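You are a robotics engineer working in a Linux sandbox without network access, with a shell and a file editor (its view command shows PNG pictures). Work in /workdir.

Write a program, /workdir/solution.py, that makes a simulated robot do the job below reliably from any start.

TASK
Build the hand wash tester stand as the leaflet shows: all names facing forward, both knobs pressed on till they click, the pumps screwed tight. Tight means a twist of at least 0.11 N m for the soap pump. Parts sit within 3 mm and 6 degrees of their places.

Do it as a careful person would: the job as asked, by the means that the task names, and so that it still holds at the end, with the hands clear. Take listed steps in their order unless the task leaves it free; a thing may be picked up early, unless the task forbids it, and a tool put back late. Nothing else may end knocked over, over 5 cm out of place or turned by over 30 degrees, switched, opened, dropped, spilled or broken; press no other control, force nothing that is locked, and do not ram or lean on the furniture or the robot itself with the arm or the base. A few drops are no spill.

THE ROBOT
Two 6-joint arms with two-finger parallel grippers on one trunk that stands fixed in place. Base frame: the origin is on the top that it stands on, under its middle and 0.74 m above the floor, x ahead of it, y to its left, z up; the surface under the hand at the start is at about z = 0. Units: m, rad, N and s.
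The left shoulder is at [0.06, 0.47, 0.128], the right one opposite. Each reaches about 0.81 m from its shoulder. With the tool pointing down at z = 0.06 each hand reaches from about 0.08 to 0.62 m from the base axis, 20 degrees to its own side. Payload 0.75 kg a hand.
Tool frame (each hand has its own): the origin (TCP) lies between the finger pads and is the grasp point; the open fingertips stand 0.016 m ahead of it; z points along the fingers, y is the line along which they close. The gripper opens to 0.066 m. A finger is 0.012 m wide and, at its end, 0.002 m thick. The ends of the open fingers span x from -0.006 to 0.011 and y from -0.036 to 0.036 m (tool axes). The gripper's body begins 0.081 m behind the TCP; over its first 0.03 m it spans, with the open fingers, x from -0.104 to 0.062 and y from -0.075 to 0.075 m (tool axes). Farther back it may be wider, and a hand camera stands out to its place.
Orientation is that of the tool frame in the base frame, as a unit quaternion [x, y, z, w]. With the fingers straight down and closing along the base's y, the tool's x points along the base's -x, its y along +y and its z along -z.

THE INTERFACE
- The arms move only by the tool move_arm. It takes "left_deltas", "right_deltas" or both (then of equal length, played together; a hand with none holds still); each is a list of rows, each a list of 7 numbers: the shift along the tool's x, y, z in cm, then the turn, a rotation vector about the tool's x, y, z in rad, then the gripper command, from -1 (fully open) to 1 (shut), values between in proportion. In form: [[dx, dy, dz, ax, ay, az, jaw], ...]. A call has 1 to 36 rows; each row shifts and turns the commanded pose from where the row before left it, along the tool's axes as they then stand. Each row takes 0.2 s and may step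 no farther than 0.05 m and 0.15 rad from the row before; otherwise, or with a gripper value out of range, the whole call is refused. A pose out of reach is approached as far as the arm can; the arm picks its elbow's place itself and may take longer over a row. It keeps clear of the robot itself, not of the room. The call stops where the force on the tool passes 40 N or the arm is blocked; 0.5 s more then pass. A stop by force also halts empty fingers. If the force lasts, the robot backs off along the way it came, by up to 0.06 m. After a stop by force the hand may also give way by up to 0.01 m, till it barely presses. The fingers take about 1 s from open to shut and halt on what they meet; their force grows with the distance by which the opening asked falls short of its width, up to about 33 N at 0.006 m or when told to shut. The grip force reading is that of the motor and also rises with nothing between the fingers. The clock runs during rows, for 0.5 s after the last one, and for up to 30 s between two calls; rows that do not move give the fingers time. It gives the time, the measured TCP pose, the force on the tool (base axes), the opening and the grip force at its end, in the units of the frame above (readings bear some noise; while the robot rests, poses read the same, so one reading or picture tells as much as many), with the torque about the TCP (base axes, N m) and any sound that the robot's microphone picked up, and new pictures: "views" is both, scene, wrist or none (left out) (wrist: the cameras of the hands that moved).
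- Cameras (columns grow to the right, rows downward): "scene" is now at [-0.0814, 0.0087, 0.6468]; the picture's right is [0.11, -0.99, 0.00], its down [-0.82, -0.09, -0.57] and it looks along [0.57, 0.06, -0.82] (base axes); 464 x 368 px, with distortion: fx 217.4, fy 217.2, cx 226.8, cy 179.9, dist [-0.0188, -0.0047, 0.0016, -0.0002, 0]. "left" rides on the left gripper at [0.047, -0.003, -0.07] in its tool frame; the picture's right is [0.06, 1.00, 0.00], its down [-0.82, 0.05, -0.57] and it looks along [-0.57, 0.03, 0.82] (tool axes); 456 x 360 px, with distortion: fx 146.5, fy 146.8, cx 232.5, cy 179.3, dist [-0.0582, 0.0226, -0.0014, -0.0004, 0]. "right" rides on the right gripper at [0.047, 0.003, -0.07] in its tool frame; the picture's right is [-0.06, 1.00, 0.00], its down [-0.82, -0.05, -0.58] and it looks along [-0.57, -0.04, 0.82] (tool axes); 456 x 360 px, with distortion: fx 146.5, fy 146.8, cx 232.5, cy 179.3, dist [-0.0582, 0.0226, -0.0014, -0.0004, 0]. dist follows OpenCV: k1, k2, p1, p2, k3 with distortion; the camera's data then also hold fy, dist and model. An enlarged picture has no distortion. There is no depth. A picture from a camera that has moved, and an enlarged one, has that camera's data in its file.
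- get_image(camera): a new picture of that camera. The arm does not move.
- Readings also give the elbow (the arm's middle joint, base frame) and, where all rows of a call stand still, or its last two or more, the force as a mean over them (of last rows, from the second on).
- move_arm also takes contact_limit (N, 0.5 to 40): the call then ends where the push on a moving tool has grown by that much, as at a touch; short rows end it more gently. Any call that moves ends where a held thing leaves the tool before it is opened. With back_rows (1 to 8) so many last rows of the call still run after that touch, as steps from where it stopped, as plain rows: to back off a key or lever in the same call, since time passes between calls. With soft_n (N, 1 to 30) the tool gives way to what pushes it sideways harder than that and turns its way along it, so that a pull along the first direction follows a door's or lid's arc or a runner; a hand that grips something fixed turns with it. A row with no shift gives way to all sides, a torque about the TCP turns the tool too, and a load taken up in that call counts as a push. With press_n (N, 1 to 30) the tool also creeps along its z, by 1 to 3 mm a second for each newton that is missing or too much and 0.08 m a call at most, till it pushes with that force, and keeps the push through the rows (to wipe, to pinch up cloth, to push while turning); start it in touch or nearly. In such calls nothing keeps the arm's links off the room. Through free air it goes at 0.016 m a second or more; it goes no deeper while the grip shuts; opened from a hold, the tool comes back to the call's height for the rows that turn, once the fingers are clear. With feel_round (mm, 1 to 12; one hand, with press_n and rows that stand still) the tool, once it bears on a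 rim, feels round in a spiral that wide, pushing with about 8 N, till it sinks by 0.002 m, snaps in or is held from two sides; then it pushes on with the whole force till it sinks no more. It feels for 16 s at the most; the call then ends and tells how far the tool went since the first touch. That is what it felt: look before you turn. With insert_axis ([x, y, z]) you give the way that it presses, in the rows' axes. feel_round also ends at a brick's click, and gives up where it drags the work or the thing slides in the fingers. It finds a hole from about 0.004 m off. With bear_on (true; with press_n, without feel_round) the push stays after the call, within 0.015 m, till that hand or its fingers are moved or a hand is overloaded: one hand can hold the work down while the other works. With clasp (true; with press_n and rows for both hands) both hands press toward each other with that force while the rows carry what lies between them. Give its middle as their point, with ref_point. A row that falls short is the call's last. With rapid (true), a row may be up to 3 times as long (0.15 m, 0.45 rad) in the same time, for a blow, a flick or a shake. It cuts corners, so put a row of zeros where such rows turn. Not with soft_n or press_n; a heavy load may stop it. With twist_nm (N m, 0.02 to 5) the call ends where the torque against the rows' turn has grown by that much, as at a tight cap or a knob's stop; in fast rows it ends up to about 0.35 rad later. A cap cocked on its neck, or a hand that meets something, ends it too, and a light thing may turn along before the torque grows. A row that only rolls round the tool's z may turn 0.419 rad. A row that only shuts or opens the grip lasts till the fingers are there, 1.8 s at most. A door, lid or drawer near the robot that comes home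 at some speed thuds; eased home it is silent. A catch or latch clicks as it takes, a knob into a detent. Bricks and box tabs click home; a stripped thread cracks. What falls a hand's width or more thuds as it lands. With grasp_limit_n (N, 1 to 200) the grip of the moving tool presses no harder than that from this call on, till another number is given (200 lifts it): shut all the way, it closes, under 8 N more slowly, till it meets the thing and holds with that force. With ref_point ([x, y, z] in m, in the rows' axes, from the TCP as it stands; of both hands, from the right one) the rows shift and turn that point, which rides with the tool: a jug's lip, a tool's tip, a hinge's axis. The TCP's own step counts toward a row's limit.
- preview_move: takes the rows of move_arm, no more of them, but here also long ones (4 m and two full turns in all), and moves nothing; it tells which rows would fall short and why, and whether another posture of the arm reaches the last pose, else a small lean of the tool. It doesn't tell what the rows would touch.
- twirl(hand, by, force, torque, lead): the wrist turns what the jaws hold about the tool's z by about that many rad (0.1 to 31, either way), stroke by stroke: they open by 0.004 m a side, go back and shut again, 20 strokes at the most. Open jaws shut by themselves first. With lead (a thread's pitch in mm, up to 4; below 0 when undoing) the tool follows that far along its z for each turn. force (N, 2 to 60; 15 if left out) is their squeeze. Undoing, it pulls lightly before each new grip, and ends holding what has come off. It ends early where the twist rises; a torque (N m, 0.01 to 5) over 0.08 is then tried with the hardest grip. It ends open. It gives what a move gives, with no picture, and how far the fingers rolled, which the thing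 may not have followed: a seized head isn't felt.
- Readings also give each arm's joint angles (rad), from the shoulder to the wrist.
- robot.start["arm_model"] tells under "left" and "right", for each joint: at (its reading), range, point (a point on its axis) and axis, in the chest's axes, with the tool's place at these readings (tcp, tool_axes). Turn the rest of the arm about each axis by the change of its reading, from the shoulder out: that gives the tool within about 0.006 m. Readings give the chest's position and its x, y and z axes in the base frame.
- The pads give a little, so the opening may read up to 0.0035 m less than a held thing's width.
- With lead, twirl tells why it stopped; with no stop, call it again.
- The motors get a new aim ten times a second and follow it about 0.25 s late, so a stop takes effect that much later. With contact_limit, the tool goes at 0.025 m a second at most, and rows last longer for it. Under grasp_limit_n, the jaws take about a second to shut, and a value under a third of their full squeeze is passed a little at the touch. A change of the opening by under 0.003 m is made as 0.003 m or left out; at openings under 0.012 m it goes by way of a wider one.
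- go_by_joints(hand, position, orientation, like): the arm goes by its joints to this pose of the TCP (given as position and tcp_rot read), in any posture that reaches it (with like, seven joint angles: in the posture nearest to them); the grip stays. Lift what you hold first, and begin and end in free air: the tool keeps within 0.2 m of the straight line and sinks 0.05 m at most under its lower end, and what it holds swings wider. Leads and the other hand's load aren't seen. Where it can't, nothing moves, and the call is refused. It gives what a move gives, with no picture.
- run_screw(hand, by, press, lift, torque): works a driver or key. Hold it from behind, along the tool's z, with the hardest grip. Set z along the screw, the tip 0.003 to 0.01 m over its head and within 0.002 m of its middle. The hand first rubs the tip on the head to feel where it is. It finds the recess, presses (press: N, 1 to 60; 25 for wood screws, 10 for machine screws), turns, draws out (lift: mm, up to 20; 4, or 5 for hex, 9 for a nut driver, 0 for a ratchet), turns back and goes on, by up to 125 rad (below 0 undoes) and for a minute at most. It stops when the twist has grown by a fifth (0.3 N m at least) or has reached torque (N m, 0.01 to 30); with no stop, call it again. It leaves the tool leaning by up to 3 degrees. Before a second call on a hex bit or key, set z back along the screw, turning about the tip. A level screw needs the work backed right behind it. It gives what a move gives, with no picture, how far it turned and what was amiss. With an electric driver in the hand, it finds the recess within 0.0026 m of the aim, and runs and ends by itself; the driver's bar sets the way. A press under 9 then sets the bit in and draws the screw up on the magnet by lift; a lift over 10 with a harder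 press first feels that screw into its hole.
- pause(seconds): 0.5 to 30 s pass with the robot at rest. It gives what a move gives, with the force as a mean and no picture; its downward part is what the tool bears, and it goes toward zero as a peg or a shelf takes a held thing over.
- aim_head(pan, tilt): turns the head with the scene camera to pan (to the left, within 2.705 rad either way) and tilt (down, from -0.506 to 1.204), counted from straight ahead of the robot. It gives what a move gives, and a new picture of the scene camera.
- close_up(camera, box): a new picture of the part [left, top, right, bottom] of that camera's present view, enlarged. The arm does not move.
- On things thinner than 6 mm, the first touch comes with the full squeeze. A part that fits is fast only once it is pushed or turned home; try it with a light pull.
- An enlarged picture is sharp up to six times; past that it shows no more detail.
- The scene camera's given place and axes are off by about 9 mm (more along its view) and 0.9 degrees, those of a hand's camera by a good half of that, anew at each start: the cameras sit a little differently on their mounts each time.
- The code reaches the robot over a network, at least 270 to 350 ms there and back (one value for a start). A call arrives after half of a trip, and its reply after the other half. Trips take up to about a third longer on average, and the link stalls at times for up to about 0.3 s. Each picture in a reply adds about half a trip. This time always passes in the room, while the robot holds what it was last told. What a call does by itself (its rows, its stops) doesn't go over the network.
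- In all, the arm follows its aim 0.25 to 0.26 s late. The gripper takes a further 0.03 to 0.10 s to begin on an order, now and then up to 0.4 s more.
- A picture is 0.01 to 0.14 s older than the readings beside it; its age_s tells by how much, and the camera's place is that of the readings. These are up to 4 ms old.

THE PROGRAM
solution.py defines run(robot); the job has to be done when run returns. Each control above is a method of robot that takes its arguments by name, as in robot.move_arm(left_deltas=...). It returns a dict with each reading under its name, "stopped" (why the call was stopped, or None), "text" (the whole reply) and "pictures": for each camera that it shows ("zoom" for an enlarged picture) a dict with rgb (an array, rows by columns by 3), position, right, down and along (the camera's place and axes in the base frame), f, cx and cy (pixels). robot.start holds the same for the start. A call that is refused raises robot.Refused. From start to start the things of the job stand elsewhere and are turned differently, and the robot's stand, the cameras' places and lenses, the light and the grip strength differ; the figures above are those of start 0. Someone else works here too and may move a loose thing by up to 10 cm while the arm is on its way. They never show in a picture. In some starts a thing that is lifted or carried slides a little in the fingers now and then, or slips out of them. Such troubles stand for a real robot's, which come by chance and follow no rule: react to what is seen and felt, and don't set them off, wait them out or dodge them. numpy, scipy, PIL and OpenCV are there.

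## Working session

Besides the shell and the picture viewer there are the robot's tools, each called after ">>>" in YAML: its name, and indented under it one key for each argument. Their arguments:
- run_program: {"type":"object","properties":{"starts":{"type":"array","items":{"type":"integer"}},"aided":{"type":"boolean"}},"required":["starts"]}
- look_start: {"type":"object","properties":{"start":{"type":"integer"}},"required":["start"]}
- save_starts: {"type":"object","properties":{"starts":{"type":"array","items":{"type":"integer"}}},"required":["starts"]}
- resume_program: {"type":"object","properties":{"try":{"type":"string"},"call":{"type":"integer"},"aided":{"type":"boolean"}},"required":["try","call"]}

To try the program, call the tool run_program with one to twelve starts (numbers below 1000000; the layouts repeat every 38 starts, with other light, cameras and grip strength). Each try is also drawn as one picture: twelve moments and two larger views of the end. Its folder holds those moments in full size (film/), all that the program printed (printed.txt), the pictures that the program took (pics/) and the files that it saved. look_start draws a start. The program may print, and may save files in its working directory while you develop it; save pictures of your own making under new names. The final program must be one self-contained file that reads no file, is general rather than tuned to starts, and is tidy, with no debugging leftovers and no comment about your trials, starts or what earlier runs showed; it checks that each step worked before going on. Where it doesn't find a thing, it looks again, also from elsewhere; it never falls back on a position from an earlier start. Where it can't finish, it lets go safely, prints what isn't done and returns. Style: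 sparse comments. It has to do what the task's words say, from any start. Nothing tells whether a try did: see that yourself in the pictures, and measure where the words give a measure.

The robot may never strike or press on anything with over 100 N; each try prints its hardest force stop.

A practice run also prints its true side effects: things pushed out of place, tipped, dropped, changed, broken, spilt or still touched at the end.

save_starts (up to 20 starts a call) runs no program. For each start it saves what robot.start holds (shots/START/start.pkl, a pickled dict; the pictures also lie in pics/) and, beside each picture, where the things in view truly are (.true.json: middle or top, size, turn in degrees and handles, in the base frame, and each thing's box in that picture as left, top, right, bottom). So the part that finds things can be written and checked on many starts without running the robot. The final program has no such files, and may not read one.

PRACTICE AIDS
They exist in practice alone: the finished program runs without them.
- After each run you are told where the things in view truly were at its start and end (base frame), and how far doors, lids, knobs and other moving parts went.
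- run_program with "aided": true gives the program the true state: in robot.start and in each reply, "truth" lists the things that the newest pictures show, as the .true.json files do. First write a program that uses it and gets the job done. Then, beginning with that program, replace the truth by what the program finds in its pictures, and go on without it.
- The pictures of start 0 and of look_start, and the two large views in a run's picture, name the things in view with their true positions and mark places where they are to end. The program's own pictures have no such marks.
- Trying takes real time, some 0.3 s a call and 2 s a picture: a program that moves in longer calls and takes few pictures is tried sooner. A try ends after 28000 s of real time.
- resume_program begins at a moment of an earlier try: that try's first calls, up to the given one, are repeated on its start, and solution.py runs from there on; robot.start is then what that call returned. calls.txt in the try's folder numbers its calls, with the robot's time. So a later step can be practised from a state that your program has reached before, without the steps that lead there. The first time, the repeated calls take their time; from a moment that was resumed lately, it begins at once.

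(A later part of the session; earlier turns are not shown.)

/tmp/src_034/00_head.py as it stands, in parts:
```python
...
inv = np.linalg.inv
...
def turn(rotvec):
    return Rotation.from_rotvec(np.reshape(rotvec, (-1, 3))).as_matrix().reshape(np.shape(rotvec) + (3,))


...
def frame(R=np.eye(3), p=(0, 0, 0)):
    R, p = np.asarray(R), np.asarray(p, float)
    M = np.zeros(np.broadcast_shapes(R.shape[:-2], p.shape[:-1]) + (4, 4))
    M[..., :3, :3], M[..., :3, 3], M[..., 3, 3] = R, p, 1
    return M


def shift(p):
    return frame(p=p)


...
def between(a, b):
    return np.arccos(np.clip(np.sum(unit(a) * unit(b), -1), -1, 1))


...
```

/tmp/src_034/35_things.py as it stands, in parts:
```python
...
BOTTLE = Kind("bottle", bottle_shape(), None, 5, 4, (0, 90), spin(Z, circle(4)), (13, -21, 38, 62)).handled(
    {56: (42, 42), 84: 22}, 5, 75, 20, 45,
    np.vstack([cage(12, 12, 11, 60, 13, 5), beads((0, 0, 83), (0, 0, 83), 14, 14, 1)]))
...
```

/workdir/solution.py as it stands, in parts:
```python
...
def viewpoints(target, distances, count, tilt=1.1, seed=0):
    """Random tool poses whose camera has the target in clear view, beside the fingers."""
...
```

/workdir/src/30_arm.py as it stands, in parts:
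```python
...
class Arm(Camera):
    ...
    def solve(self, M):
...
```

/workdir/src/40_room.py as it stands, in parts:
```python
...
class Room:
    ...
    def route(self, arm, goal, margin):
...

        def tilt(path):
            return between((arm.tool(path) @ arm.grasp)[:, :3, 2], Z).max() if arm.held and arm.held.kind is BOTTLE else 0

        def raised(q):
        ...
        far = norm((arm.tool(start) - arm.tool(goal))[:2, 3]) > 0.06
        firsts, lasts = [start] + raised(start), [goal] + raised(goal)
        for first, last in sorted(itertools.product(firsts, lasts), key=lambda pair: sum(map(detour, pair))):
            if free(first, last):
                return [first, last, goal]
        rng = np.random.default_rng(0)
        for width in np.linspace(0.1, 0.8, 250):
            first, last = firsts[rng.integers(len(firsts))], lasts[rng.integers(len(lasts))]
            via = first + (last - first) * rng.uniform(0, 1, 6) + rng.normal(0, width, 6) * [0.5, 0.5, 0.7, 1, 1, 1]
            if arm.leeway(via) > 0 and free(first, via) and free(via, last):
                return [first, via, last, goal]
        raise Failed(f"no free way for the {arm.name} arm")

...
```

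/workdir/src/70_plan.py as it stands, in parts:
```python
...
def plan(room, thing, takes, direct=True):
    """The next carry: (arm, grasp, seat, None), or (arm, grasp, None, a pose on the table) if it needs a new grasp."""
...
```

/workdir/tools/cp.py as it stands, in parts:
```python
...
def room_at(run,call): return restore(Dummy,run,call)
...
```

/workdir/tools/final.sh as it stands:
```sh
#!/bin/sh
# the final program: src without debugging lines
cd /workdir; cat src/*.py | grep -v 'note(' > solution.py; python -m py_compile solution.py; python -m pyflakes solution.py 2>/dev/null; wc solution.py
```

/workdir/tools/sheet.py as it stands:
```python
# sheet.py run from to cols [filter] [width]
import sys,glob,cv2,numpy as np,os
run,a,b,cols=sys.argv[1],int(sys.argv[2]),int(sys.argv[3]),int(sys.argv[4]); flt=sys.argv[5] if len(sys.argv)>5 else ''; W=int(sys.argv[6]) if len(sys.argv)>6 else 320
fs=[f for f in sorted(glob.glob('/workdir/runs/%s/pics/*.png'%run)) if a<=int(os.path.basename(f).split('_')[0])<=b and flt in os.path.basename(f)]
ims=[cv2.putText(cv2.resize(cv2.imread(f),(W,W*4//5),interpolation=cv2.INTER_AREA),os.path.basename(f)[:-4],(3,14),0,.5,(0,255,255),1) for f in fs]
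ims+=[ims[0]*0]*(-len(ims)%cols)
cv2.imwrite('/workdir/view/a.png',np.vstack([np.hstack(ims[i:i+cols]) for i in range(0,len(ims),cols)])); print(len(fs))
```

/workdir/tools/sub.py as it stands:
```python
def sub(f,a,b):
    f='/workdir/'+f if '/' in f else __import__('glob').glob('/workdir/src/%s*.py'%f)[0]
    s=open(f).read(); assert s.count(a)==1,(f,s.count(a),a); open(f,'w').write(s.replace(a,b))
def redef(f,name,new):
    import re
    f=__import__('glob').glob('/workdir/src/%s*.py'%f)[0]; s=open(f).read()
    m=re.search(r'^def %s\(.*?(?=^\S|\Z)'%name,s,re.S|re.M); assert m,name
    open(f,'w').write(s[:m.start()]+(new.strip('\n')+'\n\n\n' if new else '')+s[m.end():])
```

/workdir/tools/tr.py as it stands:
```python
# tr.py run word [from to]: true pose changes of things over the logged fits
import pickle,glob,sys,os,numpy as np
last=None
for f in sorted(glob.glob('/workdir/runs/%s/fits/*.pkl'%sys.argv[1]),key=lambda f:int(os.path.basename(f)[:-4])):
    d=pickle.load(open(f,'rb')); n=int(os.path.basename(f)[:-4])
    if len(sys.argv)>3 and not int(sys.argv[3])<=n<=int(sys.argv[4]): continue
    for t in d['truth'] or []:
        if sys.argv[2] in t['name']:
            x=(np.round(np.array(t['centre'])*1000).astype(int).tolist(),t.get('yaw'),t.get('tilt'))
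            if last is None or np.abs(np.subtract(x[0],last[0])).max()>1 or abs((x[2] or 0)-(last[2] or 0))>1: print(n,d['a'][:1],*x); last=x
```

```bash
cd /workdir && python - <<'E'
exec(open('/workdir/tools/sub.py').read())
sub('40','''        def tilt(path):
            return between((arm.tool(path) @ arm.grasp)[:, :3, 2], Z).max() if arm.held and arm.held.kind is BOTTLE else 0
''','''        def load_axis(q):
            return (arm.tool(q) @ arm.grasp)[..., :3, 2] if arm.held and arm.held.kind is BOTTLE else Z

        def tilt(path):
            return between(load_axis(path), Z).max()

        def righted(q):
            tool = arm.tool(q)
            return arm.solve(frame(turn(np.cross(load_axis(q), Z)) @ tool[:3, :3], tool[:3, 3]))
''')
sub('40','''            via = first + (last - first) * rng.uniform(0, 1, 6) + rng.normal(0, width, 6) * [0.5, 0.5, 0.7, 1, 1, 1]
''','''            via = righted(first + (last - first) * rng.uniform(0, 1, 6) + rng.normal(0, width, 6) * [0.5, 0.5, 0.7, 1, 1, 1])
''')
E
cat > /tmp/h.py <<'E'
exec(open('/workdir/tools/cp.py').read())
np.set_printoptions(precision=2,suppress=True,linewidth=200)
def note(*a,**k): pass
import re
for run in ('034_start140','034_start24','034_start26','034_start62','034_start64'):
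  txt=open('/workdir/runs/%s/debug.txt'%run).read(); m=re.search(r'no free way.*?CHECKPOINT (\d+)',txt,re.S)
  if not m: continue
  r=room_at(run,int(m[1])); arm=r.bearer; t=arm.held
  for at in (arm.origin,arm.aim):
    for a in r.arms:
        M=at if a is arm else a.aim
        r.link.state=dict(r.link.state,**{a.name+'_position':M[:3,3],a.name+'_tcp_rot':Rotation.from_matrix(M[:3,:3]).as_quat(),a.name+'_grip_width':.041 if a.held else .066})
    _,_,seat_,pose=plan(r,t,{arm:(arm.grasp[None],np.zeros(1))},True)
    goal=arm.solve(r.base.pose@seat_@shift(t.kind.hover*Z)@inv(arm.grasp)); t0=time.time()
    try: w=r.route(arm,goal,.02); print(run,len(w),arm.tool(np.array(w))[:,:3,3].ravel(),'%.1fs'%(time.time()-t0))
    except Failed as f: print(run,f)
E
python /tmp/h.py; grep -n "calib\|FAILED" runs/034_start60/debug.txt | head -20 | cut -c1-250; cat src/50_calibration.py
```

```text
034_start140 4 [ 0.15  0.22  0.19  0.08  0.16  0.19  0.32 -0.07  0.24  0.33 -0.11  0.11] 0.2s
034_start140 4 [ 0.35  0.43  0.38  0.26  0.18  0.27  0.3  -0.04  0.29  0.33 -0.11  0.11] 0.3s
034_start24 no free way for the left arm
034_start24 4 [ 0.35  0.43  0.38  0.32  0.14  0.45  0.2  -0.06  0.25  0.21 -0.09  0.12] 0.2s
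034_start26 4 [ 0.15  0.22  0.19  0.08  0.16  0.19  0.32 -0.07  0.24  0.33 -0.11  0.11] 0.2s
034_start26 4 [ 0.35  0.43  0.38  0.26  0.18  0.27  0.3  -0.04  0.29  0.33 -0.11  0.11] 0.3s
034_start62 no free way for the left arm
034_start62 4 [ 0.35  0.43  0.38  0.32  0.14  0.45  0.2  -0.06  0.24  0.21 -0.09  0.11] 0.2s
10:[48 123s] FAILED base the hands' pictures of the base don't agree
20:[93 243s] calibrated 18 17 [(array([ 0.01, -0.17, -0.25, -0.61, -0.07, -3.66]), array([ 1.81, -6.35, -0.54,  0.3 , -0.67, -0.24])), (array([ 0.8 ,  0.18, -0.23, -1.96, -0.37, -2.29]), array([ 1.04, -1.09,  2.62,  0.  , -0.11, -0.17]))]
# ---------------------------------------------------------------- calibration

def whitener(covariance, floor):
    return np.linalg.cholesky(inv(covariance + np.diag(np.repeat(floor, 3) ** 2))).T


def finger_sights(view, opening, mount):
    view.fingers = []
    return [Sight(view, shape, "black", Guess(shift(side * opening / 2 * Y)), mount) for side, shape in FINGERS.items()]


def find_mount(arm, views):
    """Where the camera sits on the hand, from the open fingers in its pictures."""
    mount = Guess(arm.nominal_mount, (6, 6, 6, 0.5, 0.5, 0.5))
    sights = [sight for view in views for sight in finger_sights(view, arm.opening, mount)]
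    best, width = np.zeros((1, 6)), 1.2
    rng = np.random.default_rng(0)
    for blur in (6, 4, 2.5, 1.5):
        tries = best[rng.integers(len(best), size=500)] + rng.normal(0, width, (500, 6)) * [1, 1, 1, 0, 0, 0]
        score = sum(s.contrast(s.varied(s.points, mount, tries), blur) for s in sights[:6] if s.choose())
        best, width = tries[np.argsort(-score)[:6]], width * 0.4
        mount.u = best[0]
    fit(sights)
    return mount


def viewpoints(target, distances, count, tilt=1.1, seed=0):
    """Random tool poses whose camera has the target in clear view, beside the fingers."""
    rng = np.random.default_rng(seed)
    lean, roll = rng.uniform(-np.pi, np.pi, (2, count))
    poses = spin(Z, lean) @ spin(Y, np.pi - rng.uniform(0, tilt, count)) @ spin(Z, roll)
    ahead = np.outer(rng.uniform(*distances, count), unit(np.array([-0.12, 0, 1]))) + [0.047, 0, -0.07]
    return shift(target) @ poses @ shift(-ahead)


def calibration_poses(room, arm, target, count):
    poses = viewpoints(target, (0.22, 0.42), 4000)
    q = arm.solve(poses)
    q = q[(arm.leeway(q) > 0.2) & (poses[:, 2, 3] > 0.19) & (np.abs(q[:, 3]) < 1.6)]
    q = q[room.transit_gap(arm, q) > 0.04]
    chosen = [arm.q]
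    for _ in range(count):
        apart = norm((q[:, None] - np.array(chosen)) * [2, 2, 1.5, 1, 1.5, 0.5], axis=2).min(1)
        chosen.append(q[np.argmax(apart)])
    return arm.tool(np.array(sorted(chosen[1:], key=lambda q: q[3] + q[5])))


def adjust(room, base, records, mounts):
    """Solves for the joints' zeros, the cameras' places and the base's pose. Returns each record's misfit."""
    per_arm = np.concatenate([np.array([1, 1, 1, 3, 3, 5]) * DEG, np.repeat([6 * MM, 0.5 * DEG], 3)])
    spread = np.concatenate([per_arm, per_arm, np.array([6, 6, 10]) * MM, np.full(3, 0.7 * DEG),
                             np.array([20, 20, 0.2]) * MM, np.array([0.05, 0.05, 3]) * DEG])
    start = base.pose

    def apply(u):
        x = (u * spread).reshape(-1, 6)
        for arm, zero, twist in zip(room.arms, x[0:4:2], x[1:4:2]):
            arm.zero, arm.mount = zero, nudge(arm.nominal_mount, twist, arm.nominal_mount[:3, 3])
        room.head.error = nudge(np.eye(4), x[4], np.zeros(3))
        base.pose = nudge(start, x[5], start[:3, 3])

    def misfits(u):
        apply(u)
        rows = [weight @ offset(seen.pose, then @ inv(base.pose) @ camera.locate(view).pose, seen.pivot)
                for camera, view, then, seen, weight in records]
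        rows += [whitener(seen.covariance, (0.4 * MM, 0.1 * DEG)) @ offset(seen.pose, arm.mount, seen.pivot)
                 for arm, seen in mounts.items()]
        return np.concatenate(rows + [u])

    rough = least_squares(misfits, np.zeros(36), max_nfev=6)
    result = least_squares(misfits, rough.x, loss="soft_l1", f_scale=2, max_nfev=12)
    return norm(misfits(result.x)[:6 * len(records)].reshape(-1, 6), axis=1)


def base_record(room, base, camera, view, spread):
    """Measures a camera's pose against the base."""
    rough = Guess(view.pose, spread)
    sight = Sight(view, base.shape, "wood", Guess(base.pose), rough, room.screens(base))
    sight.seek(rough, 6, 3000)
    fit([sight], (5, 3))
    sight.camera = seen = Guess(rough.pose, (30, 30, 30, 10, 10, 10), base.pose[:3, 3])
    fit([sight])
    if sight.share < 0.75 or sight.count < 80:
        return []
    return [(camera, view, base.pose, seen, whitener(0.2 * seen.covariance, (0.25 * MM, 0.08 * DEG)))]


def calibrate(room, base):
    """Looks at the base from many sides and fits the arms' errors. False if the pictures don't agree."""
    corners = carry(base.pose, base.shape.corners)
    records, mounts = base_record(room, base, room.head, room.head.shoot(corners), (10, 4, 14, 0.2, 0.2, 0.2)), {}
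    for arm in room.arms:
        views, nominal = [], []
        for pose in calibration_poses(room, arm, base.pose[:3, 3], 9):
            room.travel(arm, pose, 0.035)
            views.append(arm.shoot())
            nominal.append(offset(arm.nominal_mount, inv(arm.read_pose()) @ views[-1].given, np.zeros(3)))
        room.park(arm)
        arm.nominal_mount = nudge(arm.nominal_mount, np.mean(nominal, 0), np.zeros(3))
        mounts[arm] = find_mount(arm, views)
        arm.mount = mounts[arm].pose
        for view in views:
            records += base_record(room, base, arm, arm.locate(view), (10, 10, 10, 3, 3, 4))
    good = [record for record, misfit in zip(records, adjust(room, base, records, mounts)) if misfit < 7]
    if min(sum(record[0] is arm for record in good) for arm in room.arms) < 7:
        return False
    adjust(room, base, good, mounts)
    note("calibrated", len(records), len(good), [(a.zero / DEG, offset(a.nominal_mount, a.mount, a.mount[:3, 3]) / U6) for a in room.arms])
    return True
```

```bash
cd /workdir && head -21 runs/034_start60/debug.txt | cut -c1-200; grep -h calibrated runs/03[14]_*/debug.txt | cut -d' ' -f4,5 | tr '\n' ';'; python tools/tr.py 034_start60 "tester base" 1 3; python tools/sheet.py 034_start60 5 50 6 "t.png" 300
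```

```text
[6 10s]#1 base 0.878 354 [-2.33  7.02 -0.19  0.01 -0.02 -1.57] [0.96 0.31 1.19 0.39 0.34 0.17]
[6 10s]#2 base 0.625 252 [ 0.59  8.35 -0.18  0.01 -0.04 -1.54] [1.14 0.35 1.19 0.39 0.38 0.24]
[6 10s]#3 base 0.561 225 [-2.19  9.62 -0.08  0.02 -0.   -1.52] [1.02 0.41 1.19 0.39 0.35 0.22]
[6 10s]#4 base 0.438 176 [-5.37  8.19 -0.08  0.    0.01 -1.28] [1.01 0.59 1.19 0.39 0.39 0.38]
[6 10s]#5 base 0.345 139 [ 0.13 29.38  0.01  0.04  0.01 -1.49] [1.32 0.51 1.19 0.4  0.39 0.36]
[6 10s]#6 base 0.888 358 [  1.62 -31.32  -0.2    0.01  -0.02   6.9 ] [0.96 0.31 1.19 0.39 0.34 0.17]
[6 10s]#7 base 0.396 159 [-2.65 16.8  -0.08  0.05  0.   -2.84] [1.09 0.63 1.19 0.4  0.37 0.38]
[6 10s]#8 base 0.876 353 [ -0.57  69.78  -0.11   0.04   0.   -10.05] [0.96 0.31 1.19 0.39 0.34 0.18]
[7 10s]#9 base 0.998 402 [ 0.05 -0.34 -1.51  0.2  -0.26  0.18] [0.77 0.15 1.15 0.33 0.19 0.05]
[48 123s] FAILED base the hands' pictures of the base don't agree
[52 130s]#10 base 0.881 355 [-3.46  2.31  0.13 -0.01  0.04 -0.55] [0.95 0.31 1.19 0.39 0.34 0.18]
[52 130s]#11 base 0.564 226 [-3.36  5.02  0.17  0.    0.05 -0.52] [1.02 0.41 1.19 0.39 0.35 0.22]
[52 130s]#12 base 0.63 254 [ 2.44  3.61 -0.09 -0.   -0.03 -0.51] [1.13 0.35 1.19 0.39 0.38 0.24]
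[52 130s]#13 base 0.358 144 [ 1.35 25.21  0.04  0.04  0.   -0.57] [1.31 0.5  1.19 0.4  0.39 0.35]
[52 130s]#14 base 0.439 177 [-3.74  1.2   0.06 -0.01  0.02 -0.38] [1.   0.59 1.19 0.39 0.39 0.38]
[52 130s]#15 base 0.393 158 [-4.13  9.56  0.01  0.04  0.02 -1.9 ] [1.08 0.63 1.19 0.4  0.37 0.37]
[52 130s]#16 base 0.886 357 [  0.65 -36.38   0.14  -0.     0.04   7.91] [0.95 0.3  1.19 0.39 0.34 0.17]
[52 130s]#17 base 0.873 352 [ 0.64 65.01  0.19  0.02  0.05 -9.04] [0.95 0.31 1.19 0.39 0.34 0.18]
[53 130s]#18 base 0.993 400 [-0.   -0.45 -0.2  -0.01 -0.05  0.16] [0.76 0.15 1.15 0.32 0.18 0.05]
[93 243s] calibrated 18 17 [(array([ 0.01, -0.17, -0.25, -0.61, -0.07, -3.66]), array([ 1.81, -6.35, -0.54,  0.3 , -0.67, -0.24])), (array([ 0.8 ,  0.18, -0.23, -1.96, -0.37, -2.29]), array([ 1.04, -1
[94 243s]#19 leaflet 0.835 [521.79 -94.38   0.  ]
19 [0.9;19 [0.2;19 [0.2;18 [0.1;19 [0.3;19 [0.5;19 [0.1;19 [0.5;19 [0.3;19 [0.2;17 [0.7;19 [0.6;18 18;19 18;19 17;18 18;19 19;19 19;18 17;19 18;19 19;19 18;19 17;19 18;1 ('base',) [230, 20, 48] 4.0 0
13
```

View /workdir/view/a.png

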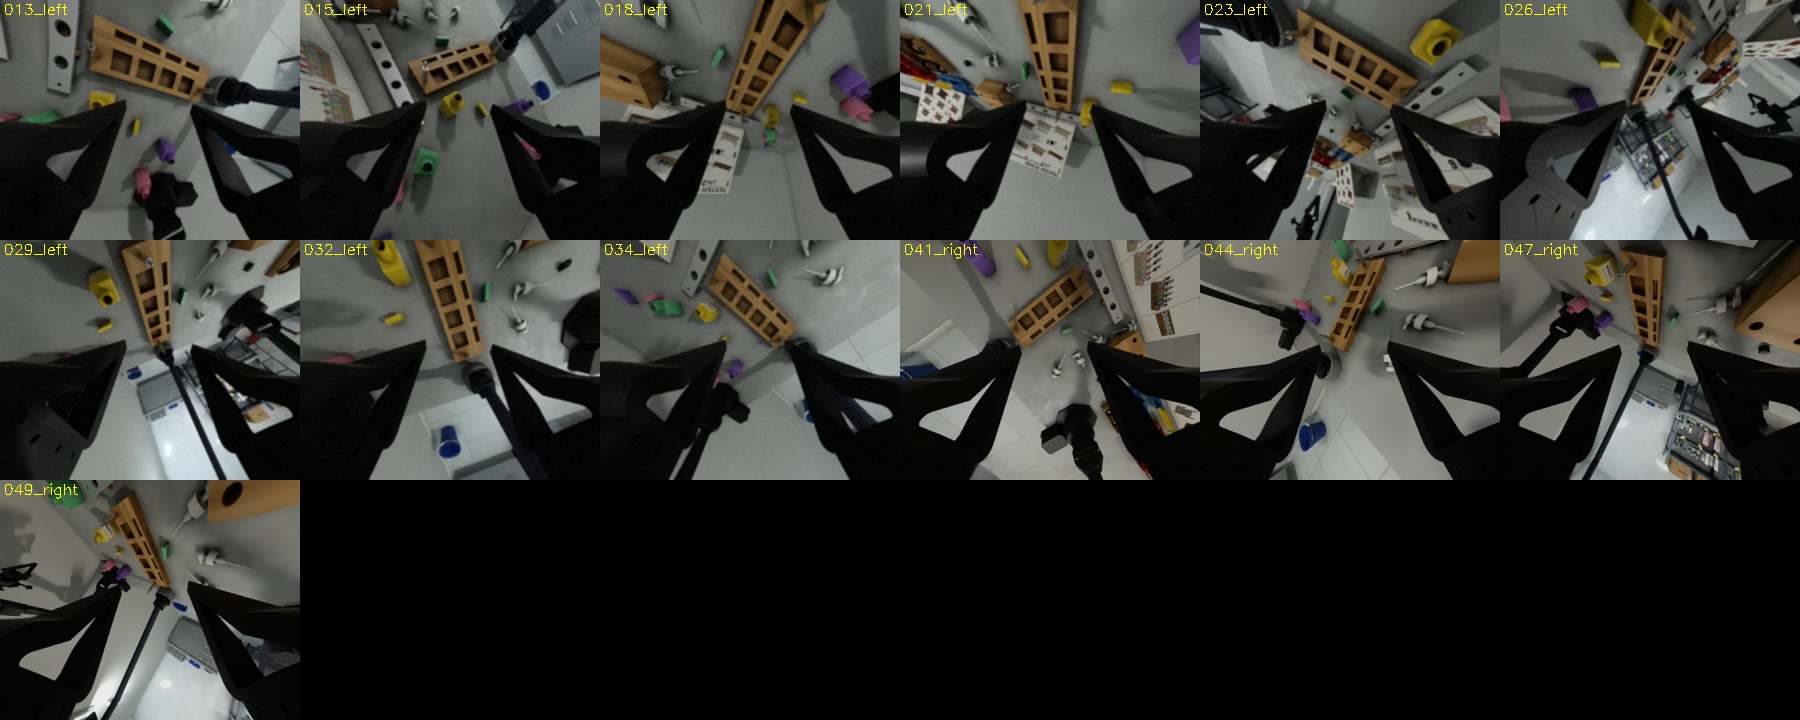

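```bash
cd /workdir && python - <<'E'
exec(open('/workdir/tools/sub.py').read())
sub('50','viewpoints(target, (0.22, 0.42), 4000)','viewpoints(target, (0.22, 0.42), 4000, seed=room.base.failures)')
E
tools/final.sh; python tools/unused.py; rm -rf /tmp/src_037; cp -r src /tmp/src_037; cp solution.py /tmp/final_037.py; grep -n "note(\|checkpoint\|open(\|pickle" solution.py; wc -l solution.py; awk 'length>128' solution.py | wc -l
```

```text
  2311  13660 109395 solution.py
unused names {'_'}
undefined set() unused imports set()
attrs never read set()
long Counter({120: 21})
2311 solution.py
0
```

>>> run_program:
  starts: [28,29,30,31,32,33,34,35,36,37]

```text
start 28: the program ran to its end; ended at 1870 s after 680 calls; force stops 0; side effects: none; picture: runs/038_start28/film.png
truly, at the start (base frame, m): tester base middle [0.303, -0.005, 0.048], turned -90.0 degrees; pink tester bottle middle [0.262, 0.194, 0.047], turned 134.0 degrees; pink scent tile middle [0.357, 0.349, 0.015], turned -61.0 degrees; yellow tester bottle middle [0.516, 0.323, 0.047], turned 177.0 degrees; yellow scent tile middle [0.169, 0.098, 0.015], turned -42.0 degrees; green tester bottle middle [0.179, 0.385, 0.047], turned -70.0 degrees; green scent tile middle [0.385, -0.067, 0.015], turned 91.0 degrees; purple tester bottle middle [0.287, 0.289, 0.047], turned -42.0 degrees; purple scent tile middle [0.357, 0.275, 0.015], turned -123.0 degrees; locking bar middle [0.442, 0.009, 0.015], turned -89.0 degrees; soap pump middle [0.558, -0.311, 0.019], turned -47.0 degrees; soap pump middle [0.242, -0.291, 0.015], turned -60.0 degrees; soap pump middle [0.09, -0.136, 0.019], turned -46.0 degrees; soap pump middle [0.265, -0.245, 0.014], turned -140.0 degrees; locking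 knob middle [0.161, -0.093, 0.009], turned 29.0 degrees; locking knob middle [0.369, -0.39, 0.009], turned 47.0 degrees
truly, at the end (base frame, m): tester base middle [0.299, -0.002, 0.048], turned -89.0 degrees; pink tester bottle middle [0.314, 0.088, 0.055], turned -89.0 degrees; pink scent tile middle [0.263, 0.087, 0.031], turned -89.0 degrees; yellow tester bottle middle [0.315, 0.028, 0.055], turned -89.0 degrees; yellow scent tile middle [0.264, 0.028, 0.031], turned -90.0 degrees; green tester bottle middle [0.316, -0.031, 0.055], turned -90.0 degrees; green scent tile middle [0.265, -0.032, 0.031], turned -89.0 degrees; purple tester bottle middle [0.316, -0.092, 0.055], turned -89.0 degrees; purple scent tile middle [0.266, -0.093, 0.031], turned -90.0 degrees; locking bar middle [0.315, -0.002, 0.082], turned -89.0 degrees; soap pump middle [0.31, -0.031, 0.077], turned -89.0 degrees; soap pump middle [0.309, 0.088, 0.077], turned -90.0 degrees; soap pump middle [0.311, -0.092, 0.077], turned -89.0 degrees; soap pump middle [0.31, 0.028, 0.077], turned -89.0 degrees; locking knob middle [0.314, 0.134, 0.095], turned -151.0 degrees; locking knob middle [0.317, -0.138, 0.095], turned 32.0 degrees
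The stand is built.

start 29: the program ran to its end; ended at 1907 s after 700 calls; force stops 0; side effects: none; picture: runs/038_start29/film.png
truly, at the start (base frame, m): tester base middle [0.332, -0.007, 0.048], turned -91.0 degrees; pink tester bottle middle [0.137, 0.074, 0.047], turned -35.0 degrees; pink scent tile middle [0.105, 0.347, 0.015], turned -27.0 degrees; yellow tester bottle middle [0.21, 0.138, 0.047], turned 98.0 degrees; yellow scent tile middle [0.349, 0.438, 0.015], turned -68.0 degrees; green tester bottle middle [0.547, 0.295, 0.047], turned -8.0 degrees; green scent tile middle [0.269, 0.223, 0.015], turned 132.0 degrees; purple tester bottle middle [0.157, 0.21, 0.047], turned 83.0 degrees; purple scent tile middle [0.353, 0.31, 0.015], turned -171.0 degrees; locking bar middle [0.428, -0.02, 0.015], turned -89.0 degrees; soap pump middle [0.152, -0.04, 0.019], turned 113.0 degrees; soap pump middle [0.239, -0.241, 0.019], turned -136.0 degrees; soap pump middle [0.272, -0.337, 0.019], turned -161.0 degrees; soap pump middle [0.348, -0.409, 0.019], turned 38.0 degrees; locking knob middle [0.248, -0.063, 0.009], turned -138.0 degrees; locking knob middle [0.077, -0.128, 0.009], turned 30.0 degrees
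truly, at the end (base frame, m): tester base middle [0.327, 0.001, 0.048], turned -91.0 degrees; pink tester bottle middle [0.344, 0.091, 0.055], turned -91.0 degrees; pink scent tile middle [0.293, 0.091, 0.031], turned -91.0 degrees; yellow tester bottle middle [0.343, 0.031, 0.055], turned -91.0 degrees; yellow scent tile middle [0.292, 0.031, 0.031], turned -91.0 degrees; green tester bottle middle [0.342, -0.029, 0.055], turned -91.0 degrees; green scent tile middle [0.292, -0.029, 0.031], turned -91.0 degrees; purple tester bottle middle [0.341, -0.089, 0.055], turned -90.0 degrees; purple scent tile middle [0.291, -0.089, 0.031], turned -91.0 degrees; locking bar middle [0.343, 0.001, 0.082], turned -90.0 degrees; soap pump middle [0.336, -0.089, 0.077], turned -92.0 degrees; soap pump middle [0.338, 0.091, 0.077], turned -91.0 degrees; soap pump middle [0.337, 0.031, 0.077], turned -92.0 degrees; soap pump middle [0.337, -0.029, 0.077], turned -93.0 degrees; locking knob middle [0.341, -0.135, 0.095], turned 41.0 degrees; locking knob middle [0.344, 0.137, 0.095], turned -77.0 degrees
pump: the pump needs another grasp
The stand is built.

start 30: the program ran to its end; ended at 2005 s after 749 calls; force stops 0; side effects: none; picture: runs/038_start30/film.png
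truly, at the start (base frame, m): tester base middle [0.322, -0.022, 0.048], turned -86.0 degrees; pink tester bottle middle [0.619, 0.274, 0.047], turned 24.0 degrees; pink scent tile middle [0.224, 0.142, 0.015], turned -28.0 degrees; yellow tester bottle middle [0.115, 0.092, 0.047], turned 126.0 degrees; yellow scent tile middle [0.066, 0.192, 0.015], turned 56.0 degrees; green tester bottle middle [0.132, 0.347, 0.047], turned 76.0 degrees; green scent tile middle [0.374, 0.39, 0.015], turned 5.0 degrees; purple tester bottle middle [0.371, 0.334, 0.047], turned -51.0 degrees; purple scent tile middle [0.46, 0.303, 0.015], turned -66.0 degrees; locking bar middle [0.434, 0.016, 0.015], turned -87.0 degrees; soap pump middle [0.206, 0.022, 0.019], turned 121.0 degrees; soap pump middle [0.19, -0.222, 0.019], turned 30.0 degrees; soap pump middle [0.248, -0.328, 0.019], turned 130.0 degrees; soap pump middle [0.487, -0.335, 0.019], turned -74.0 degrees; locking knob middle [0.124, 0.025, 0.009], turned -31.0 degrees; locking knob middle [0.395, -0.356, 0.009], turned 56.0 degrees
truly, at the end (base frame, m): tester base middle [0.319, -0.023, 0.048], turned -86.0 degrees; pink tester bottle middle [0.328, 0.068, 0.055], turned -86.0 degrees; pink scent tile middle [0.278, 0.064, 0.031], turned -86.0 degrees; yellow tester bottle middle [0.333, 0.008, 0.055], turned -86.0 degrees; yellow scent tile middle [0.282, 0.004, 0.031], turned -86.0 degrees; green tester bottle middle [0.337, -0.052, 0.055], turned -86.0 degrees; green scent tile middle [0.286, -0.056, 0.031], turned -86.0 degrees; purple tester bottle middle [0.341, -0.112, 0.055], turned -86.0 degrees; purple scent tile middle [0.29, -0.116, 0.031], turned -86.0 degrees; locking bar middle [0.335, -0.022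, 0.082], turned -86.0 degrees; soap pump middle [0.336, -0.112, 0.077], turned -89.0 degrees; soap pump middle [0.323, 0.068, 0.077], turned -86.0 degrees; soap pump middle [0.327, 0.008, 0.077], turned -88.0 degrees; soap pump middle [0.332, -0.052, 0.077], turned -89.0 degrees; locking knob middle [0.344, -0.158, 0.095], turned -123.0 degrees; locking knob middle [0.325, 0.114, 0.095], turned -35.0 degrees
pump: the pump needs another grasp
The stand is built.

start 31: the program ran to its end; ended at 2100 s after 781 calls; force stops 0; side effects: none; picture: runs/038_start31/film.png
truly, at the start (base frame, m): tester base middle [0.281, -0.031, 0.048], turned -94.0 degrees; pink tester bottle middle [0.114, 0.213, 0.047], turned 105.0 degrees; pink scent tile middle [0.456, 0.406, 0.015], turned -11.0 degrees; yellow tester bottle middle [0.256, 0.232, 0.047], turned -96.0 degrees; yellow scent tile middle [0.057, 0.232, 0.015], turned -75.0 degrees; green tester bottle middle [0.418, 0.203, 0.047], turned 102.0 degrees; green scent tile middle [0.08, 0.052, 0.015], turned 143.0 degrees; purple tester bottle middle [0.345, 0.26, 0.047], turned -87.0 degrees; purple scent tile middle [0.443, 0.307, 0.015], turned -99.0 degrees; locking bar middle [0.408, 0.0, 0.015], turned -91.0 degrees; soap pump middle [0.083, -0.255, 0.019], turned -52.0 degrees; soap pump middle [0.47, -0.247, 0.019], turned 132.0 degrees; soap pump middle [0.186, -0.25, 0.019], turned 48.0 degrees; soap pump middle [0.331, -0.386, 0.019], turned 158.0 degrees; locking knob middle [0.589, -0.324, 0.009], turned -69.0 degrees; locking knob middle [0.261, -0.373, 0.009], turned 27.0 degrees
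truly, at the end (base frame, m): tester base middle [0.28, -0.032, 0.048], turned -95.0 degrees; pink tester bottle middle [0.304, 0.056, 0.055], turned -95.0 degrees; pink scent tile middle [0.253, 0.061, 0.031], turned -95.0 degrees; yellow tester bottle middle [0.299, -0.004, 0.055], turned -96.0 degrees; yellow scent tile middle [0.248, 0.001, 0.031], turned -95.0 degrees; green tester bottle middle [0.293, -0.063, 0.055], turned -96.0 degrees; green scent tile middle [0.242, -0.059, 0.031], turned -95.0 degrees; purple tester bottle middle [0.288, -0.123, 0.055], turned -96.0 degrees; purple scent tile middle [0.237, -0.118, 0.031], turned -95.0 degrees; locking bar middle [0.296, -0.033, 0.082], turned -95.0 degrees; soap pump middle [0.299, 0.057, 0.077], turned -96.0 degrees; soap pump middle [0.293, -0.003, 0.077], turned -96.0 degrees; soap pump middle [0.288, -0.063, 0.077], turned -97.0 degrees; soap pump middle [0.282, -0.122, 0.077], turned -97.0 degrees; locking knob middle [0.308, 0.102, 0.095], turned -74.0 degrees; locking knob middle [0.284, -0.169, 0.095], turned 53.0 degrees
pump: the pump needs another grasp
pump: the pump needs another grasp
The stand is built.

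start 32: the program ran to its end; ended at 1921 s after 743 calls; force stops 0; side effects: none; picture: runs/038_start32/film.png
truly, at the start (base frame, m): tester base middle [0.334, 0.078, 0.048], turned -90.0 degrees; pink tester bottle middle [0.087, 0.11, 0.047], turned 149.0 degrees; pink scent tile middle [0.211, 0.177, 0.015], turned -121.0 degrees; yellow tester bottle middle [0.213, 0.24, 0.047], turned 164.0 degrees; yellow scent tile middle [0.263, 0.373, 0.015], turned -154.0 degrees; green tester bottle middle [0.594, 0.371, 0.047], turned 115.0 degrees; green scent tile middle [0.288, 0.454, 0.015], turned 77.0 degrees; purple tester bottle middle [0.49, 0.394, 0.047], turned -170.0 degrees; purple scent tile middle [0.364, 0.319, 0.015], turned 81.0 degrees; locking bar middle [0.439, 0.058, 0.015], turned -89.0 degrees; soap pump middle [0.141, -0.001, 0.019], turned 77.0 degrees; soap pump middle [0.47, -0.227, 0.019], turned 109.0 degrees; soap pump middle [0.435, -0.347, 0.019], turned 176.0 degrees; soap pump middle [0.189, -0.174, 0.019], turned -137.0 degrees; locking knob middle [0.295, -0.317, 0.009], turned -96.0 degrees; locking knob middle [0.23, -0.319, 0.009], turned -171.0 degrees
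truly, at the end (base frame, m): tester base middle [0.331, 0.078, 0.048], turned -89.0 degrees; pink tester bottle middle [0.346, 0.168, 0.055], turned -89.0 degrees; pink scent tile middle [0.295, 0.168, 0.031], turned -89.0 degrees; yellow tester bottle middle [0.346, 0.108, 0.055], turned -90.0 degrees; yellow scent tile middle [0.296, 0.107, 0.031], turned -89.0 degrees; green tester bottle middle [0.347, 0.048, 0.055], turned -90.0 degrees; green scent tile middle [0.297, 0.047, 0.031], turned -89.0 degrees; purple tester bottle middle [0.348, -0.012, 0.055], turned -90.0 degrees; purple scent tile middle [0.297, -0.012, 0.031], turned -90.0 degrees; locking bar middle [0.346, 0.078, 0.082], turned 91.0 degrees; soap pump middle [0.343, -0.012, 0.077], turned -92.0 degrees; soap pump middle [0.341, 0.108, 0.077], turned -89.0 degrees; soap pump middle [0.341, 0.048, 0.077], turned -90.0 degrees; soap pump middle [0.341, 0.168, 0.077], turned -88.0 degrees; locking knob middle [0.349, -0.058, 0.095], turned -125.0 degrees; locking knob middle [0.345, 0.214, 0.095], turned -48.0 degrees
purple bottle: no hand can get a view of that place
The stand is built.

start 33: the program ran to its end; ended at 1985 s after 719 calls; force stops 0; side effects: none; picture: runs/038_start33/film.png
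truly, at the start (base frame, m): tester base middle [0.303, -0.005, 0.048], turned -90.0 degrees; pink tester bottle middle [0.122, 0.332, 0.047], turned 128.0 degrees; pink scent tile middle [0.157, 0.273, 0.015], turned -9.0 degrees; yellow tester bottle middle [0.265, 0.411, 0.047], turned 8.0 degrees; yellow scent tile middle [0.133, 0.079, 0.015], turned -83.0 degrees; green tester bottle middle [0.407, 0.298, 0.047], turned -1.0 degrees; green scent tile middle [0.327, 0.247, 0.015], turned -106.0 degrees; purple tester bottle middle [0.175, -0.068, 0.047], turned 68.0 degrees; purple scent tile middle [0.221, 0.161, 0.015], turned 84.0 degrees; locking bar middle [0.459, -0.029, 0.015], turned -92.0 degrees; soap pump middle [0.273, -0.372, 0.019], turned 134.0 degrees; soap pump middle [0.417, -0.388, 0.019], turned 74.0 degrees; soap pump middle [0.231, -0.219, 0.019], turned -136.0 degrees; soap pump middle [0.473, -0.199, 0.017], turned -20.0 degrees; locking knob middle [0.112, -0.269, 0.009], turned -66.0 degrees; locking knob middle [0.393, -0.114, 0.009], turned -52.0 degrees
truly, at the end (base frame, m): tester base middle [0.296, -0.004, 0.048], turned -90.0 degrees; pink tester bottle middle [0.313, 0.085, 0.055], turned -91.0 degrees; pink scent tile middle [0.262, 0.085, 0.031], turned -90.0 degrees; yellow tester bottle middle [0.312, 0.026, 0.055], turned -91.0 degrees; yellow scent tile middle [0.261, 0.026, 0.031], turned -90.0 degrees; green tester bottle middle [0.312, -0.034, 0.055], turned -91.0 degrees; green scent tile middle [0.261, -0.034, 0.031], turned -90.0 degrees; purple tester bottle middle [0.312, -0.095, 0.055], turned -90.0 degrees; purple scent tile middle [0.261, -0.095, 0.031], turned -90.0 degrees; locking bar middle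 [0.313, -0.005, 0.082], turned -90.0 degrees; soap pump middle [0.307, -0.095, 0.077], turned -88.0 degrees; soap pump middle [0.307, -0.034, 0.077], turned -93.0 degrees; soap pump middle [0.307, 0.026, 0.077], turned -96.0 degrees; soap pump middle [0.307, 0.086, 0.077], turned -92.0 degrees; locking knob middle [0.313, 0.131, 0.095], turned 126.0 degrees; locking knob middle [0.312, -0.141, 0.095], turned -173.0 degrees
The stand is built.

start 34: the program ran to its end; ended at 1924 s after 751 calls; force stops 0; side effects: none; picture: runs/038_start34/film.png
truly, at the start (base frame, m): tester base middle [0.318, 0.04, 0.048], turned -86.0 degrees; pink tester bottle middle [0.589, 0.315, 0.047], turned -124.0 degrees; pink scent tile middle [0.19, -0.008, 0.015], turned -106.0 degrees; yellow tester bottle middle [0.261, 0.279, 0.047], turned -126.0 degrees; yellow scent tile middle [0.136, 0.304, 0.015], turned -144.0 degrees; green tester bottle middle [0.441, 0.31, 0.047], turned -131.0 degrees; green scent tile middle [0.364, 0.338, 0.015], turned 178.0 degrees; purple tester bottle middle [0.18, 0.073, 0.047], turned 27.0 degrees; purple scent tile middle [0.327, 0.396, 0.015], turned -59.0 degrees; locking bar middle [0.449, 0.033, 0.015], turned -85.0 degrees; soap pump middle [0.516, -0.386, 0.019], turned -151.0 degrees; soap pump middle [0.238, -0.271, 0.019], turned -155.0 degrees; soap pump middle [0.484, -0.281, 0.019], turned 121.0 degrees; soap pump middle [0.231, -0.215, 0.019], turned -131.0 degrees; locking knob middle [0.278, -0.172, 0.009], turned 21.0 degrees; locking knob middle [0.203, -0.118, 0.009], turned -94.0 degrees
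truly, at the end (base frame, m): tester base middle [0.315, 0.039, 0.048], turned -86.0 degrees; pink tester bottle middle [0.325, 0.13, 0.055], turned -86.0 degrees; pink scent tile middle [0.274, 0.126, 0.031], turned -86.0 degrees; yellow tester bottle middle [0.329, 0.07, 0.055], turned -87.0 degrees; yellow scent tile middle [0.278, 0.066, 0.031], turned -87.0 degrees; green tester bottle middle [0.334, 0.01, 0.055], turned -86.0 degrees; green scent tile middle [0.282, 0.006, 0.031], turned -86.0 degrees; purple tester bottle middle [0.337, -0.05, 0.055], turned -86.0 degrees; purple scent tile middle [0.287, -0.054, 0.031], turned -86.0 degrees; locking bar middle [0.331, 0.04, 0.082], turned -86.0 degrees; soap pump middle [0.332, -0.05, 0.077], turned -87.0 degrees; soap pump middle [0.323, 0.07, 0.077], turned -90.0 degrees; soap pump middle [0.328, 0.01, 0.077], turned -87.0 degrees; soap pump middle [0.319, 0.129, 0.077], turned -87.0 degrees; locking knob middle [0.34, -0.096, 0.095], turned -83.0 degrees; locking knob middle [0.322, 0.176, 0.095], turned 151.0 degrees
pump: the pump needs another grasp
pump: the pump needs another grasp
pump: the pump needs another grasp
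pump: the pump needs another grasp
pump: the pump needs another grasp
pump: the pump needs another grasp
The stand is built.

start 35: the program ran to its end; ended at 1918 s after 711 calls; force stops 0; side effects: none; picture: runs/038_start35/film.png
truly, at the start (base frame, m): tester base middle [0.307, 0.004, 0.048], turned -90.0 degrees; pink tester bottle middle [0.288, 0.223, 0.047], turned 145.0 degrees; pink scent tile middle [0.17, 0.044, 0.015], turned 143.0 degrees; yellow tester bottle middle [0.465, 0.265, 0.047], turned -19.0 degrees; yellow scent tile middle [0.111, 0.074, 0.015], turned 22.0 degrees; green tester bottle middle [0.276, 0.299, 0.047], turned 76.0 degrees; green scent tile middle [0.207, -0.028, 0.015], turned -151.0 degrees; purple tester bottle middle [0.119, 0.296, 0.047], turned -18.0 degrees; purple scent tile middle [0.203, 0.1, 0.015], turned -40.0 degrees; locking bar middle [0.433, 0.053, 0.015], turned -85.0 degrees; soap pump middle [0.231, -0.385, 0.019], turned 13.0 degrees; soap pump middle [0.49, -0.322, 0.019], turned 115.0 degrees; soap pump middle [0.161, -0.153, 0.019], turned 47.0 degrees; soap pump middle [0.245, -0.237, 0.019], turned -131.0 degrees; locking knob middle [0.403, -0.133, 0.009], turned 132.0 degrees; locking knob middle [0.154, -0.266, 0.009], turned 172.0 degrees
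truly, at the end (base frame, m): tester base middle [0.306, 0.004, 0.048], turned -91.0 degrees; pink tester bottle middle [0.324, 0.094, 0.055], turned -91.0 degrees; pink scent tile middle [0.273, 0.094, 0.031], turned -91.0 degrees; yellow tester bottle middle [0.322, 0.034, 0.055], turned -91.0 degrees; yellow scent tile middle [0.271, 0.034, 0.031], turned -91.0 degrees; green tester bottle middle [0.322, -0.026, 0.055], turned -91.0 degrees; green scent tile middle [0.27, -0.025, 0.031], turned -91.0 degrees; purple tester bottle middle [0.32, -0.086, 0.055], turned -92.0 degrees; purple scent tile middle [0.27, -0.085, 0.031], turned -91.0 degrees; locking bar middle [0.322, 0.004, 0.082], turned 89.0 degrees; soap pump middle [0.316, -0.026, 0.077], turned -93.0 degrees; soap pump middle [0.317, 0.034, 0.077], turned -94.0 degrees; soap pump middle [0.315, -0.086, 0.077], turned -94.0 degrees; soap pump middle [0.318, 0.094, 0.077], turned -95.0 degrees; locking knob middle [0.32, -0.132, 0.095], turned -19.0 degrees; locking knob middle [0.325, 0.14, 0.095], turned -24.0 degrees
The stand is built.

start 36: the program ran to its end; ended at 2040 s after 743 calls; force stops 0; side effects: none; picture: runs/038_start36/film.png
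truly, at the start (base frame, m): tester base middle [0.303, -0.005, 0.048], turned -90.0 degrees; pink tester bottle middle [0.418, 0.334, 0.047], turned 46.0 degrees; pink scent tile middle [0.214, -0.044, 0.015], turned -28.0 degrees; yellow tester bottle middle [0.329, 0.285, 0.047], turned 70.0 degrees; yellow scent tile middle [0.2, 0.035, 0.015], turned -74.0 degrees; green tester bottle middle [0.312, 0.194, 0.047], turned -93.0 degrees; green scent tile middle [0.554, 0.312, 0.015], turned -108.0 degrees; purple tester bottle middle [0.162, 0.304, 0.047], turned 107.0 degrees; purple scent tile middle [0.131, 0.147, 0.015], turned -78.0 degrees; locking bar middle [0.417, 0.027, 0.015], turned -83.0 degrees; soap pump middle [0.311, -0.38, 0.019], turned -159.0 degrees; soap pump middle [0.49, -0.373, 0.019], turned -147.0 degrees; soap pump middle [0.535, -0.295, 0.019], turned -142.0 degrees; soap pump middle [0.202, -0.342, 0.019], turned 123.0 degrees; locking knob middle [0.158, -0.162, 0.009], turned 76.0 degrees; locking knob middle [0.194, -0.09, 0.009], turned 109.0 degrees
truly, at the end (base frame, m): tester base middle [0.302, -0.004, 0.048], turned -90.0 degrees; pink tester bottle middle [0.318, 0.085, 0.055], turned -90.0 degrees; pink scent tile middle [0.267, 0.085, 0.031], turned -90.0 degrees; yellow tester bottle middle [0.318, 0.026, 0.055], turned -91.0 degrees; yellow scent tile middle [0.267, 0.026, 0.031], turned -90.0 degrees; green tester bottle middle [0.318, -0.034, 0.055], turned -91.0 degrees; green scent tile middle [0.267, -0.035, 0.031], turned -90.0 degrees; purple tester bottle middle [0.317, -0.095, 0.055], turned -91.0 degrees; purple scent tile middle [0.267, -0.094, 0.031], turned -90.0 degrees; locking bar middle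 [0.317, -0.004, 0.082], turned 90.0 degrees; soap pump middle [0.312, 0.027, 0.077], turned -103.0 degrees; soap pump middle [0.312, -0.034, 0.077], turned -91.0 degrees; soap pump middle [0.312, -0.095, 0.077], turned -89.0 degrees; soap pump middle [0.313, 0.086, 0.077], turned -94.0 degrees; locking knob middle [0.317, -0.14, 0.095], turned -86.0 degrees; locking knob middle [0.318, 0.132, 0.095], turned -100.0 degrees
The stand is built.

start 37: the program ran to its end; ended at 1859 s after 705 calls; force stops 0; side effects: none; picture: runs/038_start37/film.png
truly, at the start (base frame, m): tester base middle [0.304, 0.028, 0.048], turned -92.0 degrees; pink tester bottle middle [0.117, 0.185, 0.047], turned 131.0 degrees; pink scent tile middle [0.413, 0.187, 0.015], turned 53.0 degrees; yellow tester bottle middle [0.168, 0.046, 0.047], turned 173.0 degrees; yellow scent tile middle [0.472, 0.287, 0.015], turned -81.0 degrees; green tester bottle middle [0.279, 0.44, 0.047], turned 42.0 degrees; green scent tile middle [0.382, 0.286, 0.015], turned -79.0 degrees; purple tester bottle middle [0.275, 0.274, 0.047], turned -68.0 degrees; purple scent tile middle [0.231, 0.371, 0.015], turned -147.0 degrees; locking bar middle [0.438, -0.002, 0.015], turned -97.0 degrees; soap pump middle [0.255, -0.229, 0.013], turned -16.0 degrees; soap pump middle [0.553, -0.279, 0.019], turned 119.0 degrees; soap pump middle [0.153, -0.079, 0.019], turned 7.0 degrees; soap pump middle [0.14, -0.324, 0.019], turned -123.0 degrees; locking knob middle [0.094, -0.162, 0.009], turned 54.0 degrees; locking knob middle [0.347, -0.428, 0.009], turned -108.0 degrees
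truly, at the end (base frame, m): tester base middle [0.3, 0.027, 0.048], turned -91.0 degrees; pink tester bottle middle [0.318, 0.117, 0.055], turned -92.0 degrees; pink scent tile middle [0.267, 0.118, 0.031], turned -91.0 degrees; yellow tester bottle middle [0.316, 0.057, 0.055], turned -91.0 degrees; yellow scent tile middle [0.266, 0.058, 0.031], turned -92.0 degrees; green tester bottle middle [0.315, -0.003, 0.055], turned -92.0 degrees; green scent tile middle [0.264, -0.002, 0.031], turned -91.0 degrees; purple tester bottle middle [0.314, -0.063, 0.055], turned -92.0 degrees; purple scent tile middle [0.263, -0.062, 0.031], turned -91.0 degrees; locking bar middle [0.316, 0.027, 0.082], turned -91.0 degrees; soap pump middle [0.31, -0.003, 0.077], turned -92.0 degrees; soap pump middle [0.308, -0.063, 0.077], turned -93.0 degrees; soap pump middle [0.311, 0.057, 0.077], turned -92.0 degrees; soap pump middle [0.313, 0.118, 0.077], turned -97.0 degrees; locking knob middle [0.313, -0.109, 0.095], turned 81.0 degrees; locking knob middle [0.319, 0.163, 0.095], turned 16.0 degrees
The stand is built.
```

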